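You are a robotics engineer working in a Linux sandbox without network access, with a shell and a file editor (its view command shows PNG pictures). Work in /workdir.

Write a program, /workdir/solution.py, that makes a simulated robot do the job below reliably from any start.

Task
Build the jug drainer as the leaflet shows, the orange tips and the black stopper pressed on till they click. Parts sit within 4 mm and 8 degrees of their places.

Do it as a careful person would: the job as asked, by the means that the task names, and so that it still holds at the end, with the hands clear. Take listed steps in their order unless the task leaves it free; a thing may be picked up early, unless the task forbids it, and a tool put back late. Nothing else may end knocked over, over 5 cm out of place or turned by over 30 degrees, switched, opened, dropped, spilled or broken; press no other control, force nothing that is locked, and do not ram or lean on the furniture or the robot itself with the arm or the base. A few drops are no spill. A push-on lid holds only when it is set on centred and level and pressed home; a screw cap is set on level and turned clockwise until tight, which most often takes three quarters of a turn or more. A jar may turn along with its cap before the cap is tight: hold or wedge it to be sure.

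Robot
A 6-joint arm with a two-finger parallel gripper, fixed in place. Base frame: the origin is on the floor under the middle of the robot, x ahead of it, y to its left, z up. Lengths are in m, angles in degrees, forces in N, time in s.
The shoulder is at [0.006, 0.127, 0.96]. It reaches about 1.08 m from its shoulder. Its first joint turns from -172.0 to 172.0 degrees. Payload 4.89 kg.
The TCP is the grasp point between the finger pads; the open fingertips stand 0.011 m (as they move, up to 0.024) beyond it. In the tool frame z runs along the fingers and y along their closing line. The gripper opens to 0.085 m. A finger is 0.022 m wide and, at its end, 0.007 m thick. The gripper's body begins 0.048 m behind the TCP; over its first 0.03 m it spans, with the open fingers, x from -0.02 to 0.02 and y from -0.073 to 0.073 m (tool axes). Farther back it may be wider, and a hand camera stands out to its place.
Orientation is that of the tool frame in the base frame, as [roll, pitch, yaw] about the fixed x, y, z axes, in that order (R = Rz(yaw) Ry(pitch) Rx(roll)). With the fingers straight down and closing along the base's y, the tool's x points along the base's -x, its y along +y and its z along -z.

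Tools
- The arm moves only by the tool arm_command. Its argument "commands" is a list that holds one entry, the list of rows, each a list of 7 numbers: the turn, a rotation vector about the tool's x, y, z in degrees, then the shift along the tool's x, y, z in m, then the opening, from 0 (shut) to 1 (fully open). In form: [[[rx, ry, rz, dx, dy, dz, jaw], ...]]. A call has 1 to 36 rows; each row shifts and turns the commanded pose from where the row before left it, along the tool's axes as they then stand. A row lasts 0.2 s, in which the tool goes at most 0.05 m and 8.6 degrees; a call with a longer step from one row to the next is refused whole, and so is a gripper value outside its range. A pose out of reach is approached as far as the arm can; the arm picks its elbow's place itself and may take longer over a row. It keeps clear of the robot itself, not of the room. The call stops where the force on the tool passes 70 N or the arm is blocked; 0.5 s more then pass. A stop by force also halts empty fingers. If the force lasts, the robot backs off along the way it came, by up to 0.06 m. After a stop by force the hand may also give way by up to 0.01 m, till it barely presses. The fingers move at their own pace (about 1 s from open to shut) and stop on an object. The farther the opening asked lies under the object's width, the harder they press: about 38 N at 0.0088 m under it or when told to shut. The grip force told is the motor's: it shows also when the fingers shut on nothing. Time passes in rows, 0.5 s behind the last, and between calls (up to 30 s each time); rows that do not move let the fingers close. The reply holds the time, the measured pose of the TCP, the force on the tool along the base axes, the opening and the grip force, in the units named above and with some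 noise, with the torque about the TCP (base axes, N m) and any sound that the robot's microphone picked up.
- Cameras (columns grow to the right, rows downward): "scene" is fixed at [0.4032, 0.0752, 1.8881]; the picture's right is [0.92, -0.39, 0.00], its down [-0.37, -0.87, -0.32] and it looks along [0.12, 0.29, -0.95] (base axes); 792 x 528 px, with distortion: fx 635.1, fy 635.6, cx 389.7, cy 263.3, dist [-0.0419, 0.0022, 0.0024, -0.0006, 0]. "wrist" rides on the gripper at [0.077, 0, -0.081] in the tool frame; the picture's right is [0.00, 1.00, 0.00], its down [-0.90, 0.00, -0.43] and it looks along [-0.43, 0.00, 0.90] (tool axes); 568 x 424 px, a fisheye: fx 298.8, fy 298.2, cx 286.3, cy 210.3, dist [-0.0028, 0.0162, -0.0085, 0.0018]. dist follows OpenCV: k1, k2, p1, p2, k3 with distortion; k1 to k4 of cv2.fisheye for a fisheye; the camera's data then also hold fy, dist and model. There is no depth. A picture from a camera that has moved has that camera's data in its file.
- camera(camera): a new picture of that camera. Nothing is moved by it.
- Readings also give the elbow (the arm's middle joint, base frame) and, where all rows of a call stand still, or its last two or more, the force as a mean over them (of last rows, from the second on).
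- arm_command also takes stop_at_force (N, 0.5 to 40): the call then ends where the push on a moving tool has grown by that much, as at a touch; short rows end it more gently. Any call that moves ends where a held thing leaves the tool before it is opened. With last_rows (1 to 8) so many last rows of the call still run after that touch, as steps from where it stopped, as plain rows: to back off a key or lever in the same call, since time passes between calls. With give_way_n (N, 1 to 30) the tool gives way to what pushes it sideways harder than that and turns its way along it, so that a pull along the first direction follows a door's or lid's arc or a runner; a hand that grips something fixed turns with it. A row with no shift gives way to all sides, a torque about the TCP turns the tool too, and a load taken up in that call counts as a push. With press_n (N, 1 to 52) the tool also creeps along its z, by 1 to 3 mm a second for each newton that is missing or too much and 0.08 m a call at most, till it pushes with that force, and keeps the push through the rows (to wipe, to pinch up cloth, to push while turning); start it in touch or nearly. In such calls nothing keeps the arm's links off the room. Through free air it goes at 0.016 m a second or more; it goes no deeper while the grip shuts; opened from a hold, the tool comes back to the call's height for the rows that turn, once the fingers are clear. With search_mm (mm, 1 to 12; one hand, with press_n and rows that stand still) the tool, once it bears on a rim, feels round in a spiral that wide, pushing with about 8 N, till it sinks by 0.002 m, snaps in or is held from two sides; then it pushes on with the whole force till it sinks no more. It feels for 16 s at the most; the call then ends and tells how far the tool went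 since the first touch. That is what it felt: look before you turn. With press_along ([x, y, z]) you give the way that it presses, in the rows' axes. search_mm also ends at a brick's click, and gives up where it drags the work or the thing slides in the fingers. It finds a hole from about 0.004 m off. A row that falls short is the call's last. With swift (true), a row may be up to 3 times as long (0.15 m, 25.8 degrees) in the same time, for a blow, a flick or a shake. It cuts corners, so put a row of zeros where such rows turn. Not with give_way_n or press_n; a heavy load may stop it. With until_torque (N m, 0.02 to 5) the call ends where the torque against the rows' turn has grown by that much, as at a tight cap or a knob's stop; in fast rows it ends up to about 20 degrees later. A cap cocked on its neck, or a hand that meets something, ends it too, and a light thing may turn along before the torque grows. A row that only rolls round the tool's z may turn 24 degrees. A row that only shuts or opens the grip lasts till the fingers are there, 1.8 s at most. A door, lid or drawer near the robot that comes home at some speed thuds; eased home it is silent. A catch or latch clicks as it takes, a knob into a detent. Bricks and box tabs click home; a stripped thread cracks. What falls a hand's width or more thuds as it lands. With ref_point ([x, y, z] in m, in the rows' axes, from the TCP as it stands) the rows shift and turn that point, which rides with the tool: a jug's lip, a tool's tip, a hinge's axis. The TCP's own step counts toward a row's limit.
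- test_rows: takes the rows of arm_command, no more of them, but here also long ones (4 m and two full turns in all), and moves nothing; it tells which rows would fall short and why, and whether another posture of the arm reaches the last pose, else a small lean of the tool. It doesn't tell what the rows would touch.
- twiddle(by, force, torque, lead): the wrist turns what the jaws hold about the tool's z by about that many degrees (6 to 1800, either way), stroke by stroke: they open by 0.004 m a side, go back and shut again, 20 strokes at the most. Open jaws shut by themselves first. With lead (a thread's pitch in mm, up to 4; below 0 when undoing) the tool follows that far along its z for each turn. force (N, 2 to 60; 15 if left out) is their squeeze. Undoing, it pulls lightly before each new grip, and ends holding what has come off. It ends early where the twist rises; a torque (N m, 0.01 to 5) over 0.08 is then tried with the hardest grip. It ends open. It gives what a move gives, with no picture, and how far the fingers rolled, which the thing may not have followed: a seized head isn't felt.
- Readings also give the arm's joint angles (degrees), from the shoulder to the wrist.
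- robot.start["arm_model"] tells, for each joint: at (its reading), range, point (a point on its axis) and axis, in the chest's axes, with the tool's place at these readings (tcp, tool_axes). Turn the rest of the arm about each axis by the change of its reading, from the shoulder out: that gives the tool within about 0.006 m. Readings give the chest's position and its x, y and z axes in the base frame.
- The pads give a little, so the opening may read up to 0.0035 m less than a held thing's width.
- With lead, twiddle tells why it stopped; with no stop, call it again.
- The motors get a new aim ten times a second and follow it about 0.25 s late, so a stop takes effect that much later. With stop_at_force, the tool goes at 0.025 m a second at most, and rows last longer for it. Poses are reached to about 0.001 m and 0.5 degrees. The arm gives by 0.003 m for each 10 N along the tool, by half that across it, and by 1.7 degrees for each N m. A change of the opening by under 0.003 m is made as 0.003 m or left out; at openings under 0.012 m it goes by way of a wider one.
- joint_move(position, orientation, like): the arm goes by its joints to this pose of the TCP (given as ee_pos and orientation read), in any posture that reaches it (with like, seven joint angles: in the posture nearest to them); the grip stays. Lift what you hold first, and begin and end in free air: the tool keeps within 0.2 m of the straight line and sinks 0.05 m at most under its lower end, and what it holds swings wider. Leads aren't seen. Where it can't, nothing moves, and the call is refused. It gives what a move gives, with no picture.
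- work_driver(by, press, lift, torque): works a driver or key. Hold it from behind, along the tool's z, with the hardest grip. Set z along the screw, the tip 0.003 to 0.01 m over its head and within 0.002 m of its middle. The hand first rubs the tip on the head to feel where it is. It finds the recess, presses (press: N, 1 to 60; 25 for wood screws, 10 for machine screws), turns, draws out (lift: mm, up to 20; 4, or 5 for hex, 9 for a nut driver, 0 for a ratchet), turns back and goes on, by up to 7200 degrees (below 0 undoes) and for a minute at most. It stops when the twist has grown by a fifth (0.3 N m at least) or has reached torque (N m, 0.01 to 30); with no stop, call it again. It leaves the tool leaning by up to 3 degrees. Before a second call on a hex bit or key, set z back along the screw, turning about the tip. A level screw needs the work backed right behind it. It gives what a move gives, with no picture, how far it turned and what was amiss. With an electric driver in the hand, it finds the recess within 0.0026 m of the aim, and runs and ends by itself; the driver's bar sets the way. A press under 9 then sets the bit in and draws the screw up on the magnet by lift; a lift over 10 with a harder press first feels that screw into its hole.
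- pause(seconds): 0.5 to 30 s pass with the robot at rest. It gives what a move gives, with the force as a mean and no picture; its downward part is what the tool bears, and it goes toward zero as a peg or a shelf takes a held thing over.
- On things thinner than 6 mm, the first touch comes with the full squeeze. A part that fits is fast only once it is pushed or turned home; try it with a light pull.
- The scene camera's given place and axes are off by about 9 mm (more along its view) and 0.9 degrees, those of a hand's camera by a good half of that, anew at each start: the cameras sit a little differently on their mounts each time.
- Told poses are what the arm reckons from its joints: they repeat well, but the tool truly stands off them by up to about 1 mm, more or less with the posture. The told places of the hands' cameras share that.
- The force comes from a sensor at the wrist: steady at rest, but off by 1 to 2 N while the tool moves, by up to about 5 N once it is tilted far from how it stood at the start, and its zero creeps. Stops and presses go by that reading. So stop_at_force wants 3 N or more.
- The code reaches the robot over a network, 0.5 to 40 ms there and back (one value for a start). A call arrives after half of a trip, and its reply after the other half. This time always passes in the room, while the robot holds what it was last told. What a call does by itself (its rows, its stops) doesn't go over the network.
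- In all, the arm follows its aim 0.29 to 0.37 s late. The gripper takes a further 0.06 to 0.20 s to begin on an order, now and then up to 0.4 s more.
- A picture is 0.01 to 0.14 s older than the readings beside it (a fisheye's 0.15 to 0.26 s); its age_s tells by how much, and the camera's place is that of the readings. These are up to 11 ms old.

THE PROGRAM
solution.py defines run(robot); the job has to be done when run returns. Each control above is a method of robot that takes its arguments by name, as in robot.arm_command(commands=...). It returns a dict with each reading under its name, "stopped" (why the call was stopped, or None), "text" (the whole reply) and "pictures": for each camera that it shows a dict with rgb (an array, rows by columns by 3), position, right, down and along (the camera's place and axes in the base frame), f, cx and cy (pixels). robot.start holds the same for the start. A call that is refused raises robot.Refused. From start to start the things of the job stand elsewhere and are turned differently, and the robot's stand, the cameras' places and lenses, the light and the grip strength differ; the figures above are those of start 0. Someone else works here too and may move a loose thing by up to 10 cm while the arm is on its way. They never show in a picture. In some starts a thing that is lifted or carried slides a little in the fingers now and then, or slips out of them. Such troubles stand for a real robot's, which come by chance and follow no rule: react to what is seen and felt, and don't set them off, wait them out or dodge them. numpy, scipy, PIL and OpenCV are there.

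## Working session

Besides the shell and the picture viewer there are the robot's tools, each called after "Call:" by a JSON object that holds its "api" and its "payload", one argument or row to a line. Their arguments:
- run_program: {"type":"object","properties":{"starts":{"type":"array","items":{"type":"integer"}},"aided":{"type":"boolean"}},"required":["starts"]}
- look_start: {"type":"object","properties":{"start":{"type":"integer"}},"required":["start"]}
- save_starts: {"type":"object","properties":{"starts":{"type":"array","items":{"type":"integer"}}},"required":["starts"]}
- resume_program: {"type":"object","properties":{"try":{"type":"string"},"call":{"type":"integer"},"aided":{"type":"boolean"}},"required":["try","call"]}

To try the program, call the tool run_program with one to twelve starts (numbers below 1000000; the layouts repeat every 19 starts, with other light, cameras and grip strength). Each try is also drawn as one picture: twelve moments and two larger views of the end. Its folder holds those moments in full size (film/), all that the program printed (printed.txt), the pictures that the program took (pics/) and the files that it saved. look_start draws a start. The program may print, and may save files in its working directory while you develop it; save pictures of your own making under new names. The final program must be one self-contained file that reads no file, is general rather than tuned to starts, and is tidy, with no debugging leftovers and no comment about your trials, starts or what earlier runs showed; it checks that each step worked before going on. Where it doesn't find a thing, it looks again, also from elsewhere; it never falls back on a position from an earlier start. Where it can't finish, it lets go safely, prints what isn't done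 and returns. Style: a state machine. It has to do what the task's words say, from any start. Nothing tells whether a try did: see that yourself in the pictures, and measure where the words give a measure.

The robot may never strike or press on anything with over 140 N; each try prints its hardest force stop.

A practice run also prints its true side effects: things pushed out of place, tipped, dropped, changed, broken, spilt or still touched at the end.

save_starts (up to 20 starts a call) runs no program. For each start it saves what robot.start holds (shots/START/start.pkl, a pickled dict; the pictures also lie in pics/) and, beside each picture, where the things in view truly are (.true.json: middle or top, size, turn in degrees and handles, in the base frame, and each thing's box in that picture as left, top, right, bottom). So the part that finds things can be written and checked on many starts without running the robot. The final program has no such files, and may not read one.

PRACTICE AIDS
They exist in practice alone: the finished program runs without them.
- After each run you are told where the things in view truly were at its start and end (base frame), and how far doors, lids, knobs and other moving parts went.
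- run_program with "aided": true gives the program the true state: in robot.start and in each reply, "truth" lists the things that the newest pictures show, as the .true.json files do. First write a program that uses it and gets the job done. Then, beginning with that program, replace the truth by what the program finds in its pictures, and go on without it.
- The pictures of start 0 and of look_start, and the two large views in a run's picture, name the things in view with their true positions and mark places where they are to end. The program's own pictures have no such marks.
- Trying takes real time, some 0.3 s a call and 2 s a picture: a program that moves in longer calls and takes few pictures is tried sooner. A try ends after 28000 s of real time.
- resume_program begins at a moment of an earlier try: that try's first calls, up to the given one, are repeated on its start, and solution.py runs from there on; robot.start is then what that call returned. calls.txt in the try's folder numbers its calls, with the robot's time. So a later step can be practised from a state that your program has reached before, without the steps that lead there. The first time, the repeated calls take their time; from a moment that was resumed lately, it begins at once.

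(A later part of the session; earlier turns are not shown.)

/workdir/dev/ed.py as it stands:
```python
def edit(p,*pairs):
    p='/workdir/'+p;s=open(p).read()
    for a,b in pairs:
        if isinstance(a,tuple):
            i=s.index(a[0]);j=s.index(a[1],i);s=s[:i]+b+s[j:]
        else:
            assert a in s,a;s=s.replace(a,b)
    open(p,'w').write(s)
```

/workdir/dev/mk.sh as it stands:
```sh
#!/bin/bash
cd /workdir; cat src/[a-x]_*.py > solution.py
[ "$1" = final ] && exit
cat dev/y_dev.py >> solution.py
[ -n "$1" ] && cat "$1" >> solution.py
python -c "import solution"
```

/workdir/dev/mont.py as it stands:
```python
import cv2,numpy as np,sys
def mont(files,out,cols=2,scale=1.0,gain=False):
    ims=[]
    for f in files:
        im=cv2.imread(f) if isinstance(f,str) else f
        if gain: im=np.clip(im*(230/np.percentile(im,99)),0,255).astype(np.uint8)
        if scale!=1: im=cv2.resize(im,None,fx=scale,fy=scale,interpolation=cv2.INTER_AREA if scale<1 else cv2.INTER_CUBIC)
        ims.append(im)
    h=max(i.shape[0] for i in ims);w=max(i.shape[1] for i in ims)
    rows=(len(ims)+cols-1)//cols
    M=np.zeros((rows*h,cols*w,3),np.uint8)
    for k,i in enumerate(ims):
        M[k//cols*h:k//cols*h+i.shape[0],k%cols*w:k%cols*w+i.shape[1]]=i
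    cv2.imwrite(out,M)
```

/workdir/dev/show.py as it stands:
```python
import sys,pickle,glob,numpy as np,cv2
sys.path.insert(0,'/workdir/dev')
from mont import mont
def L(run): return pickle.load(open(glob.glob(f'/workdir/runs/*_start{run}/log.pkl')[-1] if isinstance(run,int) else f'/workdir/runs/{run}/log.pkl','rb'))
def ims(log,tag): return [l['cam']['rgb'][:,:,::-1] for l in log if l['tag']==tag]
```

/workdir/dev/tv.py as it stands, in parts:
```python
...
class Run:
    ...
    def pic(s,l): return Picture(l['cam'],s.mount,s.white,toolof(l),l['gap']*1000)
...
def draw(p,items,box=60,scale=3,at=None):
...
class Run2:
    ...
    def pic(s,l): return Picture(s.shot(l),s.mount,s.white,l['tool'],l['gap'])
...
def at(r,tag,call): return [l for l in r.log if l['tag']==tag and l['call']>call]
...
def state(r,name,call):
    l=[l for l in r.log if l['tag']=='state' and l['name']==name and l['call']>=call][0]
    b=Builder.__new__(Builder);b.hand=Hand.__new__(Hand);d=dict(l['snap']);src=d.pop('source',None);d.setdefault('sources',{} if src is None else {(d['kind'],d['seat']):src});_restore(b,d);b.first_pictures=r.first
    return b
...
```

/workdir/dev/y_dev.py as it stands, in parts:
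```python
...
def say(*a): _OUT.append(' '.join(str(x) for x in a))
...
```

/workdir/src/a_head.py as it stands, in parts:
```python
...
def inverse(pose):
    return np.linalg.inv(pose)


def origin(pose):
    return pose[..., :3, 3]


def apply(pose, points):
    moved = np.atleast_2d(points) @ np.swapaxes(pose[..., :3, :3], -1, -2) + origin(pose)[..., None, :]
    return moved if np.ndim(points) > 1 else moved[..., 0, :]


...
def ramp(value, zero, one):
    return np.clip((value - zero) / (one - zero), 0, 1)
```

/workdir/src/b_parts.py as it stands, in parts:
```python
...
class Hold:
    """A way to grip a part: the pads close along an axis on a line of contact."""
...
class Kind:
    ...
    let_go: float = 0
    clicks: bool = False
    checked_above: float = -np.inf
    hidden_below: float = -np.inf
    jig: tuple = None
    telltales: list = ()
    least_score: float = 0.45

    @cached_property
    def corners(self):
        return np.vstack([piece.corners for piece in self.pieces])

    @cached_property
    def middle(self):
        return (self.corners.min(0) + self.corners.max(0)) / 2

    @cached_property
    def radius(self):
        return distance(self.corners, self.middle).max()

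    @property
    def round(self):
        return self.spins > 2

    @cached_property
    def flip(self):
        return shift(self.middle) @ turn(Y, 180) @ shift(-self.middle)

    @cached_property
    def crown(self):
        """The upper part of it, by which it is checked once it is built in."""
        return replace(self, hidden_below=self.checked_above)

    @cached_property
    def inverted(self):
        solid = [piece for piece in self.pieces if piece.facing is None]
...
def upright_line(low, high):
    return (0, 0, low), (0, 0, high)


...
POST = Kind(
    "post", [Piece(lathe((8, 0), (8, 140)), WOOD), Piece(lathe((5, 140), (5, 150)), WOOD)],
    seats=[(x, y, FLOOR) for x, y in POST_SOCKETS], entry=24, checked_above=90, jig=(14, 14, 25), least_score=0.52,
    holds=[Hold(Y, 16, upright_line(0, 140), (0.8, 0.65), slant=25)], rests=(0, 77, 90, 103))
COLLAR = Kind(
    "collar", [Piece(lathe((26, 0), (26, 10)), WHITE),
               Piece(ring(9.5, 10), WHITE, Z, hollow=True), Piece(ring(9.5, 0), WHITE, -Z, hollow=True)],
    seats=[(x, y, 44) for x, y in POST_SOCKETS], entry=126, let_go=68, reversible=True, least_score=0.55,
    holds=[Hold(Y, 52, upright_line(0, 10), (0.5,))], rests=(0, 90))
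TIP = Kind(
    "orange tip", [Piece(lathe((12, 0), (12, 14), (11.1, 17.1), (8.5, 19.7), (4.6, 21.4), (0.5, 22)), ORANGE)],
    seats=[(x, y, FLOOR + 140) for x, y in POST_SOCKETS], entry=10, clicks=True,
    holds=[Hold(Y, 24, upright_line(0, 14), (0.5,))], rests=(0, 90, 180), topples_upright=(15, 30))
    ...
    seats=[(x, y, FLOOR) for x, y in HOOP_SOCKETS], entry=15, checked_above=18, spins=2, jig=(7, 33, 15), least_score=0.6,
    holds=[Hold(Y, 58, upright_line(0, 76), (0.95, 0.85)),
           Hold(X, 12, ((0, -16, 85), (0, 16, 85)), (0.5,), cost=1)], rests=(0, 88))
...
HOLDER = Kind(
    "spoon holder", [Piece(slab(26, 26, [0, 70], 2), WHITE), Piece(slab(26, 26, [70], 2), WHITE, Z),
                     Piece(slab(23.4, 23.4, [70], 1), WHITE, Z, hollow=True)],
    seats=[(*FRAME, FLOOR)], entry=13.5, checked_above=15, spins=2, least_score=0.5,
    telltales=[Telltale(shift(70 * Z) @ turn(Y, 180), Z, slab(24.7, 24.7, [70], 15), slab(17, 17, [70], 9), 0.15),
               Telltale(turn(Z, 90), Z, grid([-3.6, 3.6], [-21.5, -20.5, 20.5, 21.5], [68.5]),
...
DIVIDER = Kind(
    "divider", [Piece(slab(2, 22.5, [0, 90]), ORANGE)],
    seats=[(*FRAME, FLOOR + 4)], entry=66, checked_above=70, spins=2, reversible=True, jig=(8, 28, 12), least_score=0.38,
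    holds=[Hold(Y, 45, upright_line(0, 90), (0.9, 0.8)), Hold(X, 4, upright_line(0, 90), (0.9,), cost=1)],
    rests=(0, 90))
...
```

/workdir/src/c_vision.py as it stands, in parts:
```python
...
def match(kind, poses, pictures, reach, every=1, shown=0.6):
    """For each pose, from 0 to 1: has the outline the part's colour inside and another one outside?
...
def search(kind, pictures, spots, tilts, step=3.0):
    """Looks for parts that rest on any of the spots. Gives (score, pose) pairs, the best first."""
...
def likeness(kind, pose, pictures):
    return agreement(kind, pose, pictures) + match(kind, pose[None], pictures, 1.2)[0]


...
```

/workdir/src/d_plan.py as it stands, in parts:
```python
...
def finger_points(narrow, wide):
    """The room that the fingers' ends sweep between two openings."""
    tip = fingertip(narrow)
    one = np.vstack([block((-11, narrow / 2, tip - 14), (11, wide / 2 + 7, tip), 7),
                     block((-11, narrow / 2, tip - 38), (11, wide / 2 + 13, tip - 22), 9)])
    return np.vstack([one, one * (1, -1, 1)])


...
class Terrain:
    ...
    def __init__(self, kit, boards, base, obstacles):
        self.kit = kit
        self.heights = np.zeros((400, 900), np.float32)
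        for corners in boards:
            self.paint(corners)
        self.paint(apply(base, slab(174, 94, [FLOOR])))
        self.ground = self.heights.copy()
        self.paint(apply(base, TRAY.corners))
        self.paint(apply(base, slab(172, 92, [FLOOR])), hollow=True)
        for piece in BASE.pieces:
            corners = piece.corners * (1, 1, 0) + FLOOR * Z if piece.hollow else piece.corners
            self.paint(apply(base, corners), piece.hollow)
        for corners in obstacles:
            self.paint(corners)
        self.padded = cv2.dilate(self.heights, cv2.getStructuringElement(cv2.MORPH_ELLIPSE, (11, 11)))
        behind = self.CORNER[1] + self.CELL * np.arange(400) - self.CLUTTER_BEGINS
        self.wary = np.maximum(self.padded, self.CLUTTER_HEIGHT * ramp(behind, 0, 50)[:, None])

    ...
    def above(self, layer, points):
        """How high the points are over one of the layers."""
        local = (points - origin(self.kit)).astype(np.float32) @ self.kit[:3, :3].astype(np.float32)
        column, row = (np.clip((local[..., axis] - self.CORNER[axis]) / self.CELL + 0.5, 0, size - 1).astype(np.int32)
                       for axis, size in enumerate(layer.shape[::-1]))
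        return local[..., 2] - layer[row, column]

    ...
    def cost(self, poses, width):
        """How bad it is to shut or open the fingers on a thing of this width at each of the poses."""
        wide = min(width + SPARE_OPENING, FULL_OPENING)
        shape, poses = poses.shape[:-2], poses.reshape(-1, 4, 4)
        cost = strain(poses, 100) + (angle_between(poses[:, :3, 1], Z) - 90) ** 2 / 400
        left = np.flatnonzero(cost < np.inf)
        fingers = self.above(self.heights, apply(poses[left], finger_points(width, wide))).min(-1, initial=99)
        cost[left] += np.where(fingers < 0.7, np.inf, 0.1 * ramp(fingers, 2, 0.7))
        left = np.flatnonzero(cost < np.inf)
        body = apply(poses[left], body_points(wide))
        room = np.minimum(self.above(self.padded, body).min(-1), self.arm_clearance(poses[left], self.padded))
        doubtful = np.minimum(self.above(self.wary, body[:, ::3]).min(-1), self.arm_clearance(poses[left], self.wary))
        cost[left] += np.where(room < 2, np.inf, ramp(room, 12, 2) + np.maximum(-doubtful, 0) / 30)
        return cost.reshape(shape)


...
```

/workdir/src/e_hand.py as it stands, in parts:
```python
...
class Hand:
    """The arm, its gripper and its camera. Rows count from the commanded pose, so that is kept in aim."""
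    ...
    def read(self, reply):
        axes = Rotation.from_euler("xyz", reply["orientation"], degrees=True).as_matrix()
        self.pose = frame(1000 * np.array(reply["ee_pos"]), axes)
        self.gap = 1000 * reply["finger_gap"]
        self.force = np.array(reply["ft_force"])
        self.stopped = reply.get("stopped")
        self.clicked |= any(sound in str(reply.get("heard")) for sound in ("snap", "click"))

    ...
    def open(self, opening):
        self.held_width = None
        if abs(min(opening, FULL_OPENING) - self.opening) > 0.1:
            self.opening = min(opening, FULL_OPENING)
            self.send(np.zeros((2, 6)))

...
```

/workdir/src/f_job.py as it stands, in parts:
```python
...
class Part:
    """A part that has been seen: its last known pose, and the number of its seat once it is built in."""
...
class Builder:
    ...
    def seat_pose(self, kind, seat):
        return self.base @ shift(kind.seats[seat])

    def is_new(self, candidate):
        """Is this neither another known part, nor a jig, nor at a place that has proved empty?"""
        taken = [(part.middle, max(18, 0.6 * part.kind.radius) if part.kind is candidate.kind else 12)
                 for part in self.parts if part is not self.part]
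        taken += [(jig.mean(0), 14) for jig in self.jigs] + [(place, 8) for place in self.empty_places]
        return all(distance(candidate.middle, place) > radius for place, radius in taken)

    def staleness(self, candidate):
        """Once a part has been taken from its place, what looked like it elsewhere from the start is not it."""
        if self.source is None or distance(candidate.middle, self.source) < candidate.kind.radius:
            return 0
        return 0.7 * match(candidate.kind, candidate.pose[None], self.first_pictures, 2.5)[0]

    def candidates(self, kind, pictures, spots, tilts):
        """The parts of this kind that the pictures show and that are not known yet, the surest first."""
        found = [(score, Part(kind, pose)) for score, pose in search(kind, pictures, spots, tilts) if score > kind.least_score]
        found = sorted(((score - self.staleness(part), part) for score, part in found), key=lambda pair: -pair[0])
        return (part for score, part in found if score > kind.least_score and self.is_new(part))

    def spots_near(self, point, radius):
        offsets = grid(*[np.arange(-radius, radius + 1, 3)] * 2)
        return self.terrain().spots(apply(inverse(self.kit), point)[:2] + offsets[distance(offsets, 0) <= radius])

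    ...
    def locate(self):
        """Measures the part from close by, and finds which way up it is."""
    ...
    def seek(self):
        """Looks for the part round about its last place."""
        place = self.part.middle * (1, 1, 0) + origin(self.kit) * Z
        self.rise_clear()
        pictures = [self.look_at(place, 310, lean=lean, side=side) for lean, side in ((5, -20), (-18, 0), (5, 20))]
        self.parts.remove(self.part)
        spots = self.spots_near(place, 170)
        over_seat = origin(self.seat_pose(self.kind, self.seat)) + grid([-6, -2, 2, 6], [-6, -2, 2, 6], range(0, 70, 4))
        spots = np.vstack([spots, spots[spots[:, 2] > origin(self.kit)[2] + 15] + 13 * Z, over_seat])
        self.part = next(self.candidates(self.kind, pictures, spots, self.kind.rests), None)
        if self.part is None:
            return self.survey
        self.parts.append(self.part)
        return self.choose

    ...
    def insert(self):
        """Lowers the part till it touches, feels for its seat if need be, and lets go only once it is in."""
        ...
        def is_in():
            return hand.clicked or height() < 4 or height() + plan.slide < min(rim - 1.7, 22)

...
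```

View /workdir/view/a.png

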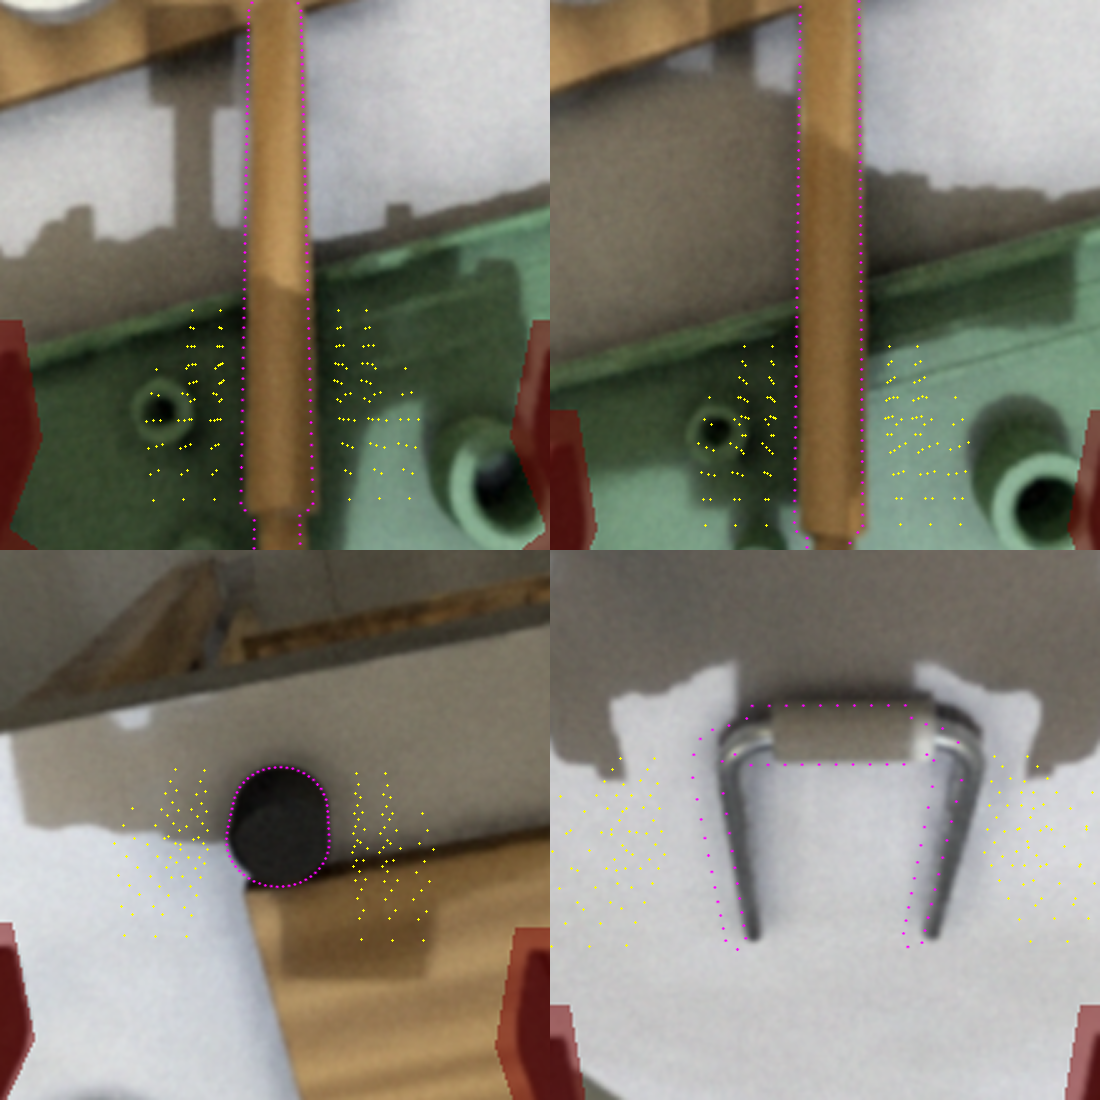

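```bash
cd /workdir && export OMP_NUM_THREADS=1 OPENBLAS_NUM_THREADS=1 && cat > dev/t13.py <<'E'
exec(open('/workdir/dev/tv.py').read())
r=Run2('014_start2');b=state(r,'locate',457);ls=at(r,'locate',457)[:3];ps=[r.pic(l) for l in ls];k=b.kind;part=b.part
t=[t for t in ls[0]['truth'] if t['name']=='lid hoop'];print(t)
spots=b.spots_near(part.middle,12);ims=[]
for tilt in k.rests:
    for s,p in search(k,ps,spots,[tilt])[:3]: print(tilt,'%.2f'%s,apply(p,k.middle),'%.2f'%b.staleness(Part(k,p)),b.is_new(Part(k,p)),'%.2f'%likeness(k,p,ps))
b.look_closely=lambda p:ps;b.locate();print(part.middle,likeness(k,part.pose,ps))
ims=[draw(p,[(k,part.pose)],80,2.3) for p in ps]+[draw(p,[(k,search(k,ps,spots,[88])[0][1])],80,2.3) for p in ps]
mont(ims,'/workdir/view/a.png',3)
E
python dev/t13.py
```

```text
[{'name': 'lid hoop', 'centre': [0.947, 0.082, 0.715], 'size': [0.012, 0.06, 0.091], 'yaw': 120.0, 'tilt': 88, 'foot_top_z': [0.707, 0.722]}, {'name': 'lid hoop', 'centre': [0.409, 0.563, 0.776], 'size': [0.012, 0.06, 0.091], 'yaw': 134.0, 'tilt': 3, 'foot_top_z': [0.73, 0.821]}, {'name': 'lid hoop', 'centre': [0.385, 0.589, 0.775], 'size': [0.012, 0.06, 0.091], 'yaw': 134.0, 'tilt': 0, 'foot_top_z': [0.73, 0.821]}]
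0 0.37 [936.33  86.66 760.45] 0.01 True 0.34
0 0.37 [943.32  75.34 755.52] 0.01 True 0.32
0 0.35 [950.91  79.45 752.71] 0.01 True 0.35
88 0.82 [943.16  82.23 711.97] 0.01 True 1.03
88 0.81 [945.27  81.01 710.76] 0.01 True 1.04
88 0.81 [945.13  79.98 710.76] 0.01 True 1.00
[942.79  78.83 715.55] 1.0573939399606358
```

View /workdir/view/a.png

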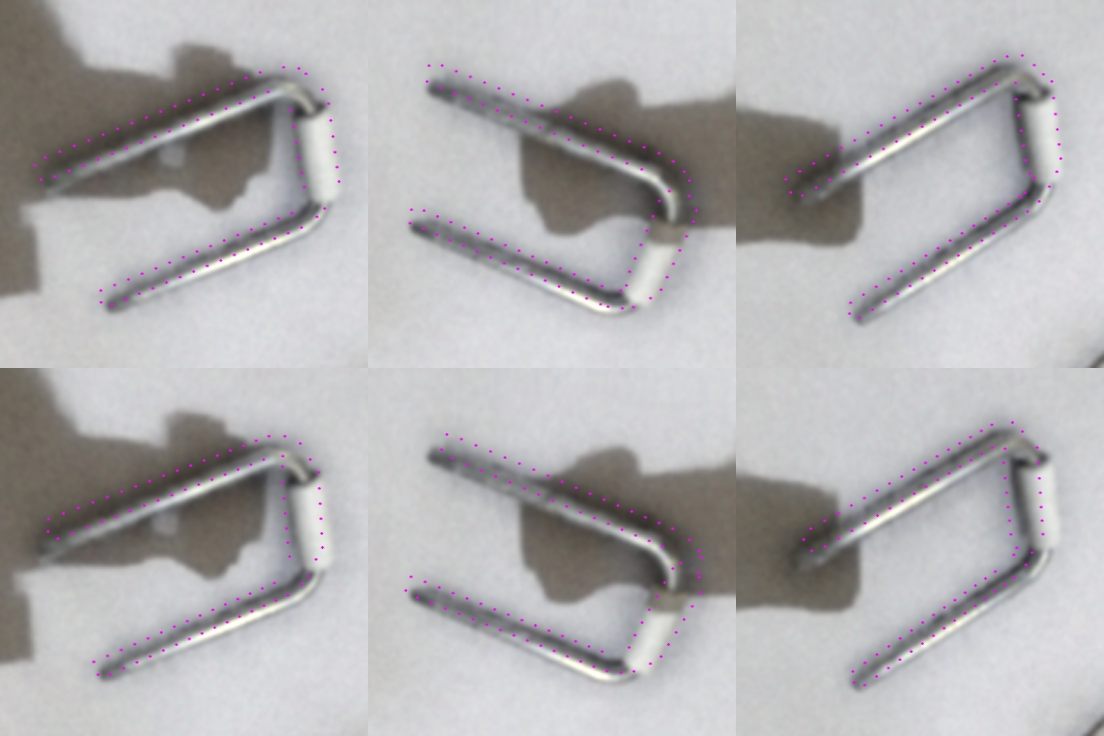

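```bash
cd /workdir && export OMP_NUM_THREADS=1 OPENBLAS_NUM_THREADS=1 && cp -r src src_014 && cat > /tmp/e.py <<'E'
import sys;sys.path.insert(0,'/workdir/dev')
from ed import edit
edit('src/b_parts.py',
("holds=[Hold(Y, 58, upright_line(0, 76), (0.95, 0.85)),","holds=[Hold(Y, 58, upright_line(0, 71), (1, 0.88, 0.75)),"),
("""    @cached_property
    def flip(self):""","""    @property
    def leanings(self):
        \"\"\"The tilts at which it may come to rest on or against something.\"\"\"
        step = 15 if self.radius > 30 else 30
        return sorted({*self.rests, *range(0, 91 if self.reversible else 181, step)})

    @cached_property
    def flip(self):"""))
edit('src/d_plan.py',
("""        self.padded = cv2.dilate(self.heights, cv2.getStructuringElement(cv2.MORPH_ELLIPSE, (11, 11)))
""","""        self.snug, self.padded = (cv2.dilate(self.heights, cv2.getStructuringElement(cv2.MORPH_ELLIPSE, (size, size)))
                                  for size in (5, 11))
"""),
("""        fingers = self.above(self.heights, apply(poses[left], finger_points(width, wide))).min(-1, initial=99)
        cost[left] += np.where(fingers < 0.7, np.inf, 0.1 * ramp(fingers, 2, 0.7))
""","""        fingers = apply(poses[left], finger_points(width, wide))
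        room, near = (self.above(layer, fingers).min(-1, initial=99) for layer in (self.heights, self.snug))
        cost[left] += np.where(room < 0.7, np.inf, 0.1 * ramp(room, 2, 0.7) + ramp(near, 0.7, -3))
"""))
edit('src/f_job.py',
("min(rim - 1.7, 22)","(rim - 1.7 if kind.clicks else min(0.7 * rim, 22))"),
("self.part = next(self.candidates(self.kind, pictures, spots, self.kind.rests), None)","self.part = next(self.candidates(self.kind, pictures, spots, self.kind.leanings), None)"))
E
python /tmp/e.py && cat > dev/h_drop.py <<'E'

_R=[None];_DROP=[None];_DONE=set();_SKIP=[0]
_send=Hand.send
def _s(h,steps,**o):
    if _DROP[0] is not None and h.held_width and 'press_n' not in o:
        if _DROP[0]<len(steps):
            n=_DROP[0];_DROP[0]=None
            rows=[[*map(float,s),(h.opening if i<n else min(h.gap+8,85))/85] for i,s in enumerate(list(steps[:n+3]))]
            rows=(rows+[[0]*6+[min(h.gap+8,85)/85]]*2)[:36]
            h.opening=min(h.gap+8,85);h.read(h.robot.arm_command(commands=[rows]));h.aim=h.pose;h.held_width=None
            say('   DROPPED at',apply(inverse(_B[0].kit),origin(h.pose)));raise Slipped
        _DROP[0]-=len(steps)
    return _send(h,steps,**o)
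Hand.send=_s
def _HOOK(b,name,nxt):
    if _R[0] is None: _R[0]=np.random.default_rng(int(b.robot.start['pictures']['scene']['rgb'].sum()))
    key=(b.kind and b.kind.name,b.seat)
    if name=='pick' and b.hand.held_width and key not in _DONE:
        _DONE.add(key)
        if _R[0].random()<(0.6 if len(b.kind.seats)>1 else 1): _DROP[0]=int(_R[0].integers(0,42))
    if name in('align','set_down'): _DROP[0]=None
    if name=='give_up' and b.kind:
        _SKIP[0]+=1
        for k in {POST:[POST,COLLAR,TIP],HOLDER:[HOLDER,DIVIDER]}.get(b.kind,[b.kind]): b.parts.append(Part(k,b.seat_pose(k,b.seat),b.seat))
        b.inspections=9
        return b.choose
    return nxt
E
cat > dev/t14.py <<'E'
exec(open('/workdir/dev/tv.py').read())
r=Run2('014_start8');b=state(r,'seek',121);ls=at(r,'seek',121)[:3];ps=[r.pic(l) for l in ls];it=iter(ps)
b.look_at=lambda *a,**k:next(it);b.rise_clear=lambda:0;t=time.time();print(b.seek().__name__,time.time()-t,b.part.middle,b.part.tilt,match(POST,b.part.pose[None],ps,2))
print([t for t in ls[0]['truth'] if 'post' in t['name']])
E
python dev/t14.py; grep -h "PICK\|CARRY\|ALIGN" runs/014_start7/o.txt | head -0; sed -n 68,80p runs/014_start2/calls.txt; python - <<'E'
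import re,glob
for f in sorted(glob.glob('/workdir/runs/01[0-4]*/o.txt')):
    t=open(f).read()
    for m in re.finditer(r'(CARRY|SET_DOWN|ALIGN|INSERT|PICK) call (\d+) t=(\d+) (.*)\n(?:   .*\n)*?   > (\d+) .*stopped in row (\d+): the held thing left.*\n(?:   .*\n)*RECOVER call \d+ t=(\d+)',t): print(f[14:25],m[1],m[4],'call +',int(m[5])-int(m[2]),'row',m[6],'dt',int(m[7])-int(m[3]))
E
```

```text
choose 29.472001314163208 [444.34 684.87 798.48] 52.712879286680206 [0.91]
[{'name': 'jug post', 'centre': [0.444, 0.685, 0.798], 'size': [0.016, 0.016, 0.15], 'yaw': -130.0, 'tilt': 53, 'foot_top_z': [0.746, 0.85]}, {'name': 'jug post', 'centre': [0.496, 0.559, 0.805], 'size': [0.016, 0.016, 0.15], 'yaw': -150.0, 'tilt': 0, 'foot_top_z': [0.73, 0.88]}, {'name': 'jug post', 'centre': [0.58, 0.475, 0.805], 'size': [0.016, 0.016, 0.15], 'yaw': -147.0, 'tilt': 0, 'foot_top_z': [0.73, 0.88]}, {'name': 'post tip', 'centre': [0.078, 0.787, 0.73], 'size': [0.024, 0.024, 0.022], 'yaw': -143.0, 'tilt': 0, 'foot_top_z': [0.719, 0.741]}, {'name': 'post tip', 'centre': [0.129, 0.718, 0.73], 'size': [0.024, 0.024, 0.022], 'yaw': -143.0, 'tilt': 0, 'foot_top_z': [0.719, 0.741]}, {'name': 'post tip', 'centre': [0.18, 0.649, 0.73], 'size': [0.024, 0.024, 0.022], 'yaw': -143.0, 'tilt': 0, 'foot_top_z': [0.719, 0.741]}]
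68 133.8 s arm_command
69 133.8 s camera
70 135.7 s arm_command
71 136.9 s arm_command
72 139.5 s arm_command
73 141.1 s arm_command
74 142.7 s arm_command
75 144.1 s arm_command
76 146.3 s arm_command
77 147.9 s arm_command
78 150.4 s pause
79 152.0 s arm_command
80 153.0 s arm_command
013_start9/ SET_DOWN orange tip 0 call + 2 row 18 dt 5
014_start1/ CARRY drain disc 0 call + 1 row 4 dt 1
014_start2/ CARRY post 1 call + 2 row 9 dt 3
014_start2/ CARRY collar 0 call + 1 row 6 dt 1
014_start2/ CARRY hoop 2 call + 2 row 14 dt 4
014_start7/ CARRY drain disc 0 call + 2 row 10 dt 5
```

```bash
cd /workdir && dev/mk.sh dev/h_drop.py
```

```text
(no output)
```

Call:
{"api": "run_program", "payload": {
  "starts": [20,21,22,23,24,25,26,27],
  "aided": true
}}

```text
start 20: the program ran to its end; ended at 3719 s after 1673 calls; force stops 0; side effects: beaker tipped; beaker was pushed out of place; picture: runs/015_start20/film.png
truly, at the start (base frame, m): jug drainer base middle [0.455, 0.374, 0.732], turned -41.0 degrees; jug post middle [0.16, 0.736, 0.794], turned -132.0 degrees; splash collar middle [0.113, 0.685, 0.724], turned -132.0 degrees; lid hoop middle [0.665, 0.085, 0.764], turned 135.0 degrees; jug post middle [0.224, 0.679, 0.794], turned -132.0 degrees; splash collar middle [0.177, 0.627, 0.724], turned -132.0 degrees; lid hoop middle [0.622, 0.127, 0.764], turned 135.0 degrees; jug post middle [0.287, 0.621, 0.794], turned -132.0 degrees; splash collar middle [0.24, 0.569, 0.724], turned -132.0 degrees; lid hoop middle [0.58, 0.17, 0.764], turned 135.0 degrees; drain disc middle [0.763, 0.02, 0.731], turned -134.0 degrees; spoon holder middle [0.663, 0.236, 0.754], turned 45.0 degrees; holder divider middle [0.727, 0.172, 0.764],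 turned 135.0 degrees; post tip middle [0.063, 0.63, 0.73], turned -132.0 degrees; post tip middle [0.127, 0.572, 0.73], turned -132.0 degrees; post tip middle [0.191, 0.514, 0.73], turned -132.0 degrees
truly, at the end (base frame, m): jug drainer base middle [0.282, 0.553, 0.732], turned -49.0 degrees; jug post middle [0.054, 0.878, 0.794], turned -143.0 degrees; splash collar middle [0.006, 0.823, 0.724], turned -138.0 degrees; lid hoop middle [0.426, 0.247, 0.764], turned 131.0 degrees; jug post middle [0.11, 0.813, 0.794], turned -144.0 degrees; splash collar middle [0.062, 0.761, 0.724], turned -138.0 degrees; lid hoop middle [0.387, 0.292, 0.764], turned 131.0 degrees; jug post middle [0.24, 0.671, 0.805], turned 101.0 degrees; splash collar middle [0.24, 0.671, 0.759], turned -155.0 degrees; lid hoop middle [0.142, 0.633, 0.775], turned 131.0 degrees; drain disc middle [0.883, -0.003, 0.723], turned -87.0 degrees; spoon holder middle [0.488, 0.271, 0.76], turned -50.0 degrees; holder divider middle [0.493, 0.332, 0.764], turned 131.0 degrees; post tip middle [-0.053, 0.778, 0.73], turned -139.0 degrees; post tip middle [0.005, 0.714, 0.73], turned -138.0 degrees; post tip middle [0.24, 0.671, 0.881], turned -177.0 degrees
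Not done: post 1, post 2, post 3, collar 1, collar 2, collar 3, orange tip 1, orange tip 2, orange tip 3, hoop 1, hoop 2, hoop 3, stopper 1, drain disc 1, spoon holder 1, divider 1
Not done: post 2, post 3, collar 2, collar 3, orange tip 2, orange tip 3, hoop 1, hoop 2, hoop 3, stopper 1, drain disc 1, spoon holder 1, divider 1
Not done: hoop 2, hoop 3, stopper 1, drain disc 1, spoon holder 1, divider 1
Not done: hoop 3, stopper 1, drain disc 1, spoon holder 1, divider 1
Not done: stopper 1, drain disc 1, spoon holder 1, divider 1
Not done: drain disc 1, spoon holder 1, divider 1
Not done: spoon holder 1, divider 1
The jug drainer is built.

start 21: the program ran to its end; ended at 4623 s after 2009 calls; force stops 0; side effects: jd sieve on the floor; picture: runs/015_start21/film.png
truly, at the start (base frame, m): jug drainer base middle [0.531, 0.514, 0.732], turned -46.0 degrees; jug post middle [0.221, 0.876, 0.794], turned -133.0 degrees; splash collar middle [0.174, 0.825, 0.724], turned -133.0 degrees; lid hoop middle [0.732, 0.214, 0.764], turned 132.0 degrees; jug post middle [0.284, 0.818, 0.794], turned -133.0 degrees; splash collar middle [0.237, 0.766, 0.724], turned -133.0 degrees; lid hoop middle [0.692, 0.258, 0.764], turned 132.0 degrees; jug post middle [0.348, 0.76, 0.794], turned -133.0 degrees; splash collar middle [0.301, 0.708, 0.724], turned -133.0 degrees; lid hoop middle [0.651, 0.302, 0.764], turned 132.0 degrees; drain disc middle [0.838, 0.151, 0.73], turned -108.0 degrees; spoon holder middle [0.738, 0.365, 0.754], turned 42.0 degrees; holder divider middle [0.799, 0.298, 0.764], turned 132.0 degrees; post tip middle [0.124, 0.77, 0.73], turned -133.0 degrees; post tip middle [0.187, 0.712, 0.73], turned -133.0 degrees; post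 tip middle [0.251, 0.654, 0.73], turned -133.0 degrees
truly, at the end (base frame, m): jug drainer base middle [0.409, 0.69, 0.732], turned -55.0 degrees; jug post middle [0.911, 0.154, 0.718], turned -140.0 degrees; splash collar middle [0.378, 0.852, 0.74], turned -160.0 degrees; lid hoop middle [0.565, 0.441, 0.74], turned 57.0 degrees; jug post middle [0.445, 0.716, 0.805], turned -171.0 degrees; splash collar middle [0.445, 0.715, 0.759], turned -144.0 degrees; lid hoop middle [0.536, 0.461, 0.769], turned 125.0 degrees; jug post middle [0.513, 0.62, 0.805], turned -144.0 degrees; splash collar middle [0.513, 0.619, 0.759], turned -132.0 degrees; lid hoop middle [0.323, 0.737, 0.741], turned -104.0 degrees; spoon holder middle [0.556, 0.428, 0.764], turned 130.0 degrees; holder divider middle [0.649, 0.486, 0.764], turned 125.0 degrees; post tip middle [0.036, 0.896, 0.73], turned -137.0 degrees; post tip middle [0.094, 0.832, 0.73], turned -138.0 degrees; post tip middle [1.058, -0.034, 0.722], turned -51.0 degrees; drain stopper middle [0.573, 0.395, 0.728], turned -1.0 degrees
Not done: orange tip 1, orange tip 2, orange tip 3, hoop 1, hoop 2, hoop 3, stopper 1, drain disc 1, spoon holder 1, divider 1
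Not done: orange tip 2, orange tip 3, hoop 1, hoop 2, hoop 3, stopper 1, drain disc 1, spoon holder 1, divider 1
Not done: orange tip 3, hoop 1, hoop 2, hoop 3, stopper 1, drain disc 1, spoon holder 1, divider 1
Not done: hoop 1, hoop 2, hoop 3, stopper 1, drain disc 1, spoon holder 1, divider 1
Not done: hoop 2, hoop 3, stopper 1, drain disc 1, spoon holder 1, divider 1
Not done: hoop 3, stopper 1, drain disc 1, spoon holder 1, divider 1
Not done: drain disc 1, spoon holder 1, divider 1
Not done: spoon holder 1, divider 1
The jug drainer is built.

start 22: the program did not end by itself; ended at 325 s after 142 calls; force stops 0; side effects: none; picture: runs/015_start22/film.png
truly, at the start (base frame, m): jug drainer base middle [0.372, 0.435, 0.732], turned -40.0 degrees; jug post middle [0.109, 0.812, 0.794], turned -143.0 degrees; splash collar middle [0.053, 0.77, 0.724], turned -143.0 degrees; lid hoop middle [0.594, 0.156, 0.764], turned 135.0 degrees; jug post middle [0.161, 0.743, 0.794], turned -143.0 degrees; splash collar middle [0.105, 0.701, 0.724], turned -143.0 degrees; lid hoop middle [0.552, 0.198, 0.764], turned 135.0 degrees; jug post middle [0.213, 0.675, 0.794], turned -143.0 degrees; splash collar middle [0.157, 0.633, 0.724], turned -143.0 degrees; lid hoop middle [0.509, 0.241, 0.764], turned 135.0 degrees; drain disc middle [0.687, 0.067, 0.728], turned 177.0 degrees; spoon holder middle [0.592, 0.307, 0.754], turned 45.0 degrees; holder divider middle [0.657, 0.243, 0.764], turned 135.0 degrees; post tip middle [-0.006, 0.725, 0.73], turned -143.0 degrees; post tip middle [0.046, 0.657, 0.73], turned -143.0 degrees; post tip middle [0.097, 0.588, 0.73], turned -143.0 degrees
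truly, at the end (base frame, m): jug drainer base middle [0.372, 0.435, 0.732], turned -40.0 degrees; jug post middle [0.109, 0.812, 0.794], turned -143.0 degrees; splash collar middle [0.053, 0.77, 0.724], turned -143.0 degrees; lid hoop middle [0.594, 0.156, 0.764], turned 135.0 degrees; jug post middle [0.549, 0.569, 0.718], turned 6.0 degrees; splash collar middle [0.105, 0.701, 0.724], turned -143.0 degrees; lid hoop middle [0.552, 0.198, 0.764], turned 135.0 degrees; jug post middle [0.492, 0.394, 0.805], turned -150.0 degrees; splash collar middle [0.157, 0.633, 0.724], turned -143.0 degrees; lid hoop middle [0.509, 0.241, 0.764], turned 135.0 degrees; drain disc middle [0.687, 0.067, 0.728], turned 177.0 degrees; spoon holder middle [0.592, 0.307, 0.754], turned 45.0 degrees; holder divider middle [0.657, 0.243, 0.764], turned 135.0 degrees; post tip middle [-0.006, 0.725, 0.73], turned -143.0 degrees; post tip middle [0.046, 0.657, 0.73], turned -143.0 degrees; post tip middle [0.098, 0.588, 0.73], turned -143.0 degrees

start 23: the program ran to its end; ended at 4562 s after 1922 calls; force stops 0; side effects: jd sieve on the floor; picture: runs/015_start23/film.png
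truly, at the start (base frame, m): jug drainer base middle [0.532, 0.378, 0.732], turned -43.0 degrees; jug post middle [0.246, 0.757, 0.794], turned -139.0 degrees; splash collar middle [0.194, 0.71, 0.724], turned -139.0 degrees; lid hoop middle [0.74, 0.078, 0.764], turned 134.0 degrees; jug post middle [0.303, 0.692, 0.794], turned -139.0 degrees; splash collar middle [0.251, 0.646, 0.724], turned -139.0 degrees; lid hoop middle [0.698, 0.121, 0.764], turned 134.0 degrees; jug post middle [0.36, 0.628, 0.794], turned -139.0 degrees; splash collar middle [0.307, 0.581, 0.724], turned -139.0 degrees; lid hoop middle [0.656, 0.164, 0.764], turned 134.0 degrees; drain disc middle [0.85, -0.037, 0.723], turned -120.0 degrees; spoon holder middle [0.74, 0.229, 0.754], turned 44.0 degrees; holder divider middle [0.803, 0.165, 0.764], turned 134.0 degrees; post tip middle [0.138, 0.661, 0.73], turned -139.0 degrees; post tip middle [0.195, 0.597, 0.73], turned -139.0 degrees; post tip middle [0.252, 0.532, 0.73], turned -139.0 degrees
truly, at the end (base frame, m): jug drainer base middle [0.534, 0.38, 0.732], turned -42.0 degrees; jug post middle [0.508, 0.447, 0.752], turned -149.0 degrees; splash collar middle [0.194, 0.71, 0.724], turned -139.0 degrees; lid hoop middle [0.74, 0.078, 0.764], turned 134.0 degrees; jug post middle [0.565, 0.413, 0.805], turned -162.0 degrees; splash collar middle [0.564, 0.413, 0.759], turned -154.0 degrees; lid hoop middle [0.698, 0.121, 0.764], turned 134.0 degrees; jug post middle [0.652, 0.335, 0.805], turned -148.0 degrees; splash collar middle [0.652, 0.335, 0.759], turned -100.0 degrees; lid hoop middle [0.291, 0.457, 0.715], turned -148.0 degrees; spoon holder middle [0.612, 0.381, 0.756], turned -26.0 degrees; holder divider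 middle [0.804, 0.164, 0.764], turned 134.0 degrees; post tip middle [0.138, 0.661, 0.73], turned -139.0 degrees; post tip middle [0.565, 0.413, 0.881], turned -146.0 degrees; post tip middle [0.653, 0.335, 0.881], turned -146.0 degrees; drain stopper middle [0.609, 0.241, 0.74], turned -127.0 degrees
Not done: post 3, collar 1, collar 2, collar 3, orange tip 1, orange tip 2, orange tip 3, hoop 1, hoop 2, hoop 3, stopper 1, drain disc 1, spoon holder 1, divider 1
Not done: hoop 1, hoop 2, hoop 3, stopper 1, drain disc 1, spoon holder 1, divider 1
Not done: hoop 2, hoop 3, stopper 1, drain disc 1, spoon holder 1, divider 1
Not done: hoop 3, stopper 1, drain disc 1, spoon holder 1, divider 1
Not done: drain disc 1, spoon holder 1, divider 1
Not done: spoon holder 1, divider 1
The jug drainer is built.

start 24: the program ran to its end; ended at 2547 s after 1443 calls; force stops 0; side effects: none; picture: runs/015_start24/film.png
truly, at the start (base frame, m): jug drainer base middle [0.424, 0.492, 0.732], turned -45.0 degrees; jug post middle [0.142, 0.828, 0.794], turned -130.0 degrees; splash collar middle [0.098, 0.774, 0.724], turned -130.0 degrees; lid hoop middle [0.626, 0.181, 0.764], turned 124.0 degrees; jug post middle [0.208, 0.772, 0.794], turned -130.0 degrees; splash collar middle [0.164, 0.719, 0.724], turned -130.0 degrees; lid hoop middle [0.593, 0.231, 0.764], turned 124.0 degrees; jug post middle [0.274, 0.717, 0.794], turned -130.0 degrees; splash collar middle [0.229, 0.664, 0.724], turned -130.0 degrees; lid hoop middle [0.56, 0.281, 0.764], turned 124.0 degrees; drain disc middle [0.717, 0.112, 0.732], turned 120.0 degrees; spoon holder middle [0.654, 0.33, 0.754], turned 34.0 degrees; holder divider middle [0.705, 0.254, 0.764], turned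 124.0 degrees; post tip middle [0.05, 0.717, 0.73], turned -130.0 degrees; post tip middle [0.116, 0.662, 0.73], turned -130.0 degrees; post tip middle [0.182, 0.607, 0.73], turned -130.0 degrees
truly, at the end (base frame, m): jug drainer base middle [0.422, 0.49, 0.732], turned -45.0 degrees; jug post middle [0.371, 0.606, 0.805], turned -103.0 degrees; splash collar middle [0.098, 0.774, 0.724], turned -130.0 degrees; lid hoop middle [0.327, 0.509, 0.775], turned 135.0 degrees; jug post middle [0.454, 0.522, 0.805], turned -143.0 degrees; splash collar middle [0.164, 0.719, 0.724], turned -130.0 degrees; lid hoop middle [0.298, 0.537, 0.776], turned 149.0 degrees; jug post middle [0.537, 0.439, 0.805], turned -147.0 degrees; splash collar middle [0.504, 0.464, 0.735], turned -136.0 degrees; lid hoop middle [0.275, 0.561, 0.775], turned 135.0 degrees; drain disc middle [0.375, 0.46, 0.743], turned -116.0 degrees; spoon holder middle [0.438, 0.398, 0.765], turned -45.0 degrees; holder divider middle [0.437, 0.398, 0.779], turned 135.0 degrees; post tip middle [0.371, 0.606, 0.881], turned -135.0 degrees; post tip middle [0.454, 0.522, 0.881], turned -136.0 degrees; post tip middle [0.538, 0.439, 0.881], turned -118.0 degrees
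Not done: collar 1, collar 2, collar 3, orange tip 1, orange tip 2, orange tip 3, hoop 1, hoop 2, hoop 3, stopper 1, drain disc 1, spoon holder 1, divider 1
Not done: collar 2, collar 3, orange tip 1, orange tip 2, orange tip 3, hoop 1, hoop 2, hoop 3, stopper 1, drain disc 1, spoon holder 1, divider 1
Not done: collar 3, orange tip 1, orange tip 2, orange tip 3, hoop 1, hoop 2, hoop 3, stopper 1, drain disc 1, spoon holder 1, divider 1
The jug drainer is built.

start 25: the program ran to its end; ended at 1888 s after 845 calls; force stops 0; side effects: none; picture: runs/015_start25/film.png
truly, at the start (base frame, m): jug drainer base middle [0.418, 0.493, 0.732], turned -44.0 degrees; jug post middle [0.138, 0.86, 0.794], turned -134.0 degrees; splash collar middle [0.089, 0.81, 0.724], turned -134.0 degrees; lid hoop middle [0.629, 0.191, 0.764], turned 135.0 degrees; jug post middle [0.199, 0.8, 0.794], turned -134.0 degrees; splash collar middle [0.15, 0.75, 0.724], turned -134.0 degrees; lid hoop middle [0.587, 0.233, 0.764], turned 135.0 degrees; jug post middle [0.261, 0.74, 0.794], turned -134.0 degrees; splash collar middle [0.212, 0.69, 0.724], turned -134.0 degrees; lid hoop middle [0.544, 0.276, 0.764], turned 135.0 degrees; drain disc middle [0.687, 0.116, 0.732], turned -167.0 degrees; spoon holder middle [0.628, 0.342, 0.754], turned 45.0 degrees; holder divider middle [0.692, 0.278, 0.764], turned 135.0 degrees; post tip middle [0.037, 0.757, 0.73], turned -134.0 degrees; post tip middle [0.098, 0.697, 0.73], turned -134.0 degrees; post tip middle [0.16, 0.637, 0.73], turned -134.0 degrees
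truly, at the end (base frame, m): jug drainer base middle [0.418, 0.493, 0.732], turned -44.0 degrees; jug post middle [0.365, 0.608, 0.805], turned -136.0 degrees; splash collar middle [0.365, 0.607, 0.759], turned -136.0 degrees; lid hoop middle [0.366, 0.537, 0.735], turned -155.0 degrees; jug post middle [0.45, 0.525, 0.805], turned -172.0 degrees; splash collar middle [0.45, 0.526, 0.759], turned -142.0 degrees; lid hoop middle [0.293, 0.538, 0.775], turned 136.0 degrees; jug post middle [0.534, 0.443, 0.805], turned -154.0 degrees; splash collar middle [0.534, 0.443, 0.759], turned -145.0 degrees; lid hoop middle [0.27, 0.562, 0.775], turned 136.0 degrees; drain disc middle [0.372, 0.462, 0.743], turned -168.0 degrees; spoon holder middle [0.436, 0.401, 0.765], turned 136.0 degrees; holder divider middle [0.436, 0.402, 0.779], turned 136.0 degrees; post tip middle [0.365, 0.608, 0.881], turned -153.0 degrees; post tip middle [0.45, 0.525, 0.881], turned -144.0 degrees; post tip middle [0.534, 0.443, 0.881], turned -146.0 degrees
Not done: hoop 3, stopper 1, drain disc 1, spoon holder 1, divider 1
The jug drainer is built.

start 26: the program ran to its end; ended at 2502 s after 1141 calls; force stops 0; side effects: none; picture: runs/015_start26/film.png
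truly, at the start (base frame, m): jug drainer base middle [0.397, 0.455, 0.732], turned -45.0 degrees; jug post middle [0.125, 0.803, 0.794], turned -132.0 degrees; splash collar middle [0.079, 0.751, 0.724], turned -132.0 degrees; lid hoop middle [0.594, 0.156, 0.764], turned 135.0 degrees; jug post middle [0.189, 0.745, 0.794], turned -132.0 degrees; splash collar middle [0.142, 0.693, 0.724], turned -132.0 degrees; lid hoop middle [0.552, 0.198, 0.764], turned 135.0 degrees; jug post middle [0.253, 0.688, 0.794], turned -132.0 degrees; splash collar middle [0.206, 0.636, 0.724], turned -132.0 degrees; lid hoop middle [0.509, 0.24, 0.764], turned 135.0 degrees; drain disc middle [0.751, 0.06, 0.723], turned 88.0 degrees; spoon holder middle [0.593, 0.307, 0.754], turned 45.0 degrees; holder divider middle [0.657, 0.243, 0.764], turned 135.0 degrees; post tip middle [0.029, 0.696, 0.73], turned -132.0 degrees; post tip middle [0.093, 0.638, 0.73], turned -132.0 degrees; post tip middle [0.157, 0.581, 0.73], turned -132.0 degrees
truly, at the end (base frame, m): jug drainer base middle [0.397, 0.455, 0.732], turned -45.0 degrees; jug post middle [0.251, 0.579, 0.718], turned -43.0 degrees; splash collar middle [0.079, 0.751, 0.724], turned -132.0 degrees; lid hoop middle [0.302, 0.475, 0.775], turned 136.0 degrees; jug post middle [0.429, 0.487, 0.805], turned -161.0 degrees; splash collar middle [0.429, 0.487, 0.759], turned -136.0 degrees; lid hoop middle [0.275, 0.501, 0.775], turned 135.0 degrees; jug post middle [0.512, 0.404, 0.805], turned -135.0 degrees; splash collar middle [0.513, 0.404, 0.759], turned -146.0 degrees; lid hoop middle [0.249, 0.527, 0.775], turned 135.0 degrees; drain disc middle [0.35, 0.426, 0.743], turned 113.0 degrees; spoon holder middle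 [0.412, 0.364, 0.765], turned 135.0 degrees; holder divider middle [0.752, 0.238, 0.718], turned 45.0 degrees; post tip middle [0.03, 0.696, 0.73], turned -132.0 degrees; post tip middle [0.429, 0.487, 0.881], turned -135.0 degrees; post tip middle [0.512, 0.404, 0.881], turned -139.0 degrees
Not done: post 3, collar 1, collar 2, collar 3, orange tip 1, orange tip 2, orange tip 3, hoop 1, hoop 2, hoop 3, stopper 1, drain disc 1, spoon holder 1, divider 1
Not done: stopper 1, drain disc 1, spoon holder 1, divider 1
Not done: divider 1
The jug drainer is built.

start 27: the program ran to its end; ended at 1243 s after 683 calls; force stops 0; side effects: none; picture: runs/015_start27/film.png
truly, at the start (base frame, m): jug drainer base middle [0.465, 0.526, 0.732], turned -45.0 degrees; jug post middle [0.194, 0.873, 0.794], turned -143.0 degrees; splash collar middle [0.137, 0.831, 0.724], turned -143.0 degrees; lid hoop middle [0.665, 0.226, 0.764], turned 135.0 degrees; jug post middle [0.245, 0.804, 0.794], turned -143.0 degrees; splash collar middle [0.189, 0.762, 0.724], turned -143.0 degrees; lid hoop middle [0.622, 0.269, 0.764], turned 135.0 degrees; jug post middle [0.296, 0.735, 0.794], turned -143.0 degrees; splash collar middle [0.24, 0.693, 0.724], turned -143.0 degrees; lid hoop middle [0.58, 0.311, 0.764], turned 135.0 degrees; drain disc middle [0.823, 0.154, 0.723], turned 55.0 degrees; spoon holder middle [0.663, 0.378, 0.754], turned 45.0 degrees; holder divider middle [0.727, 0.314, 0.764], turned 135.0 degrees; post tip middle [0.078, 0.787, 0.73], turned -143.0 degrees; post tip middle [0.129, 0.718, 0.73], turned -143.0 degrees; post tip middle [0.18, 0.649, 0.73], turned -143.0 degrees
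truly, at the end (base frame, m): jug drainer base middle [0.465, 0.526, 0.732], turned -45.0 degrees; jug post middle [0.412, 0.641, 0.805], turned -149.0 degrees; splash collar middle [0.412, 0.641, 0.759], turned -150.0 degrees; lid hoop middle [0.369, 0.545, 0.775], turned 136.0 degrees; jug post middle [0.496, 0.558, 0.805], turned -155.0 degrees; splash collar middle [0.496, 0.559, 0.759], turned -152.0 degrees; lid hoop middle [0.343, 0.571, 0.775], turned 135.0 degrees; jug post middle [0.58, 0.475, 0.805], turned -157.0 degrees; splash collar middle [0.58, 0.475, 0.759], turned -162.0 degrees; lid hoop middle [0.317, 0.597, 0.775], turned 135.0 degrees; drain disc middle [0.419, 0.496, 0.743], turned 64.0 degrees; spoon holder middle [0.481, 0.435, 0.765], turned 135.0 degrees; holder divider middle [0.482, 0.435, 0.779], turned 135.0 degrees; post tip middle [0.496, 0.558, 0.881], turned -156.0 degrees; post tip middle [0.58, 0.475, 0.881], turned -168.0 degrees; drain stopper middle [0.532, 0.384, 0.74], turned -29.0 degrees
The jug drainer is built.
```

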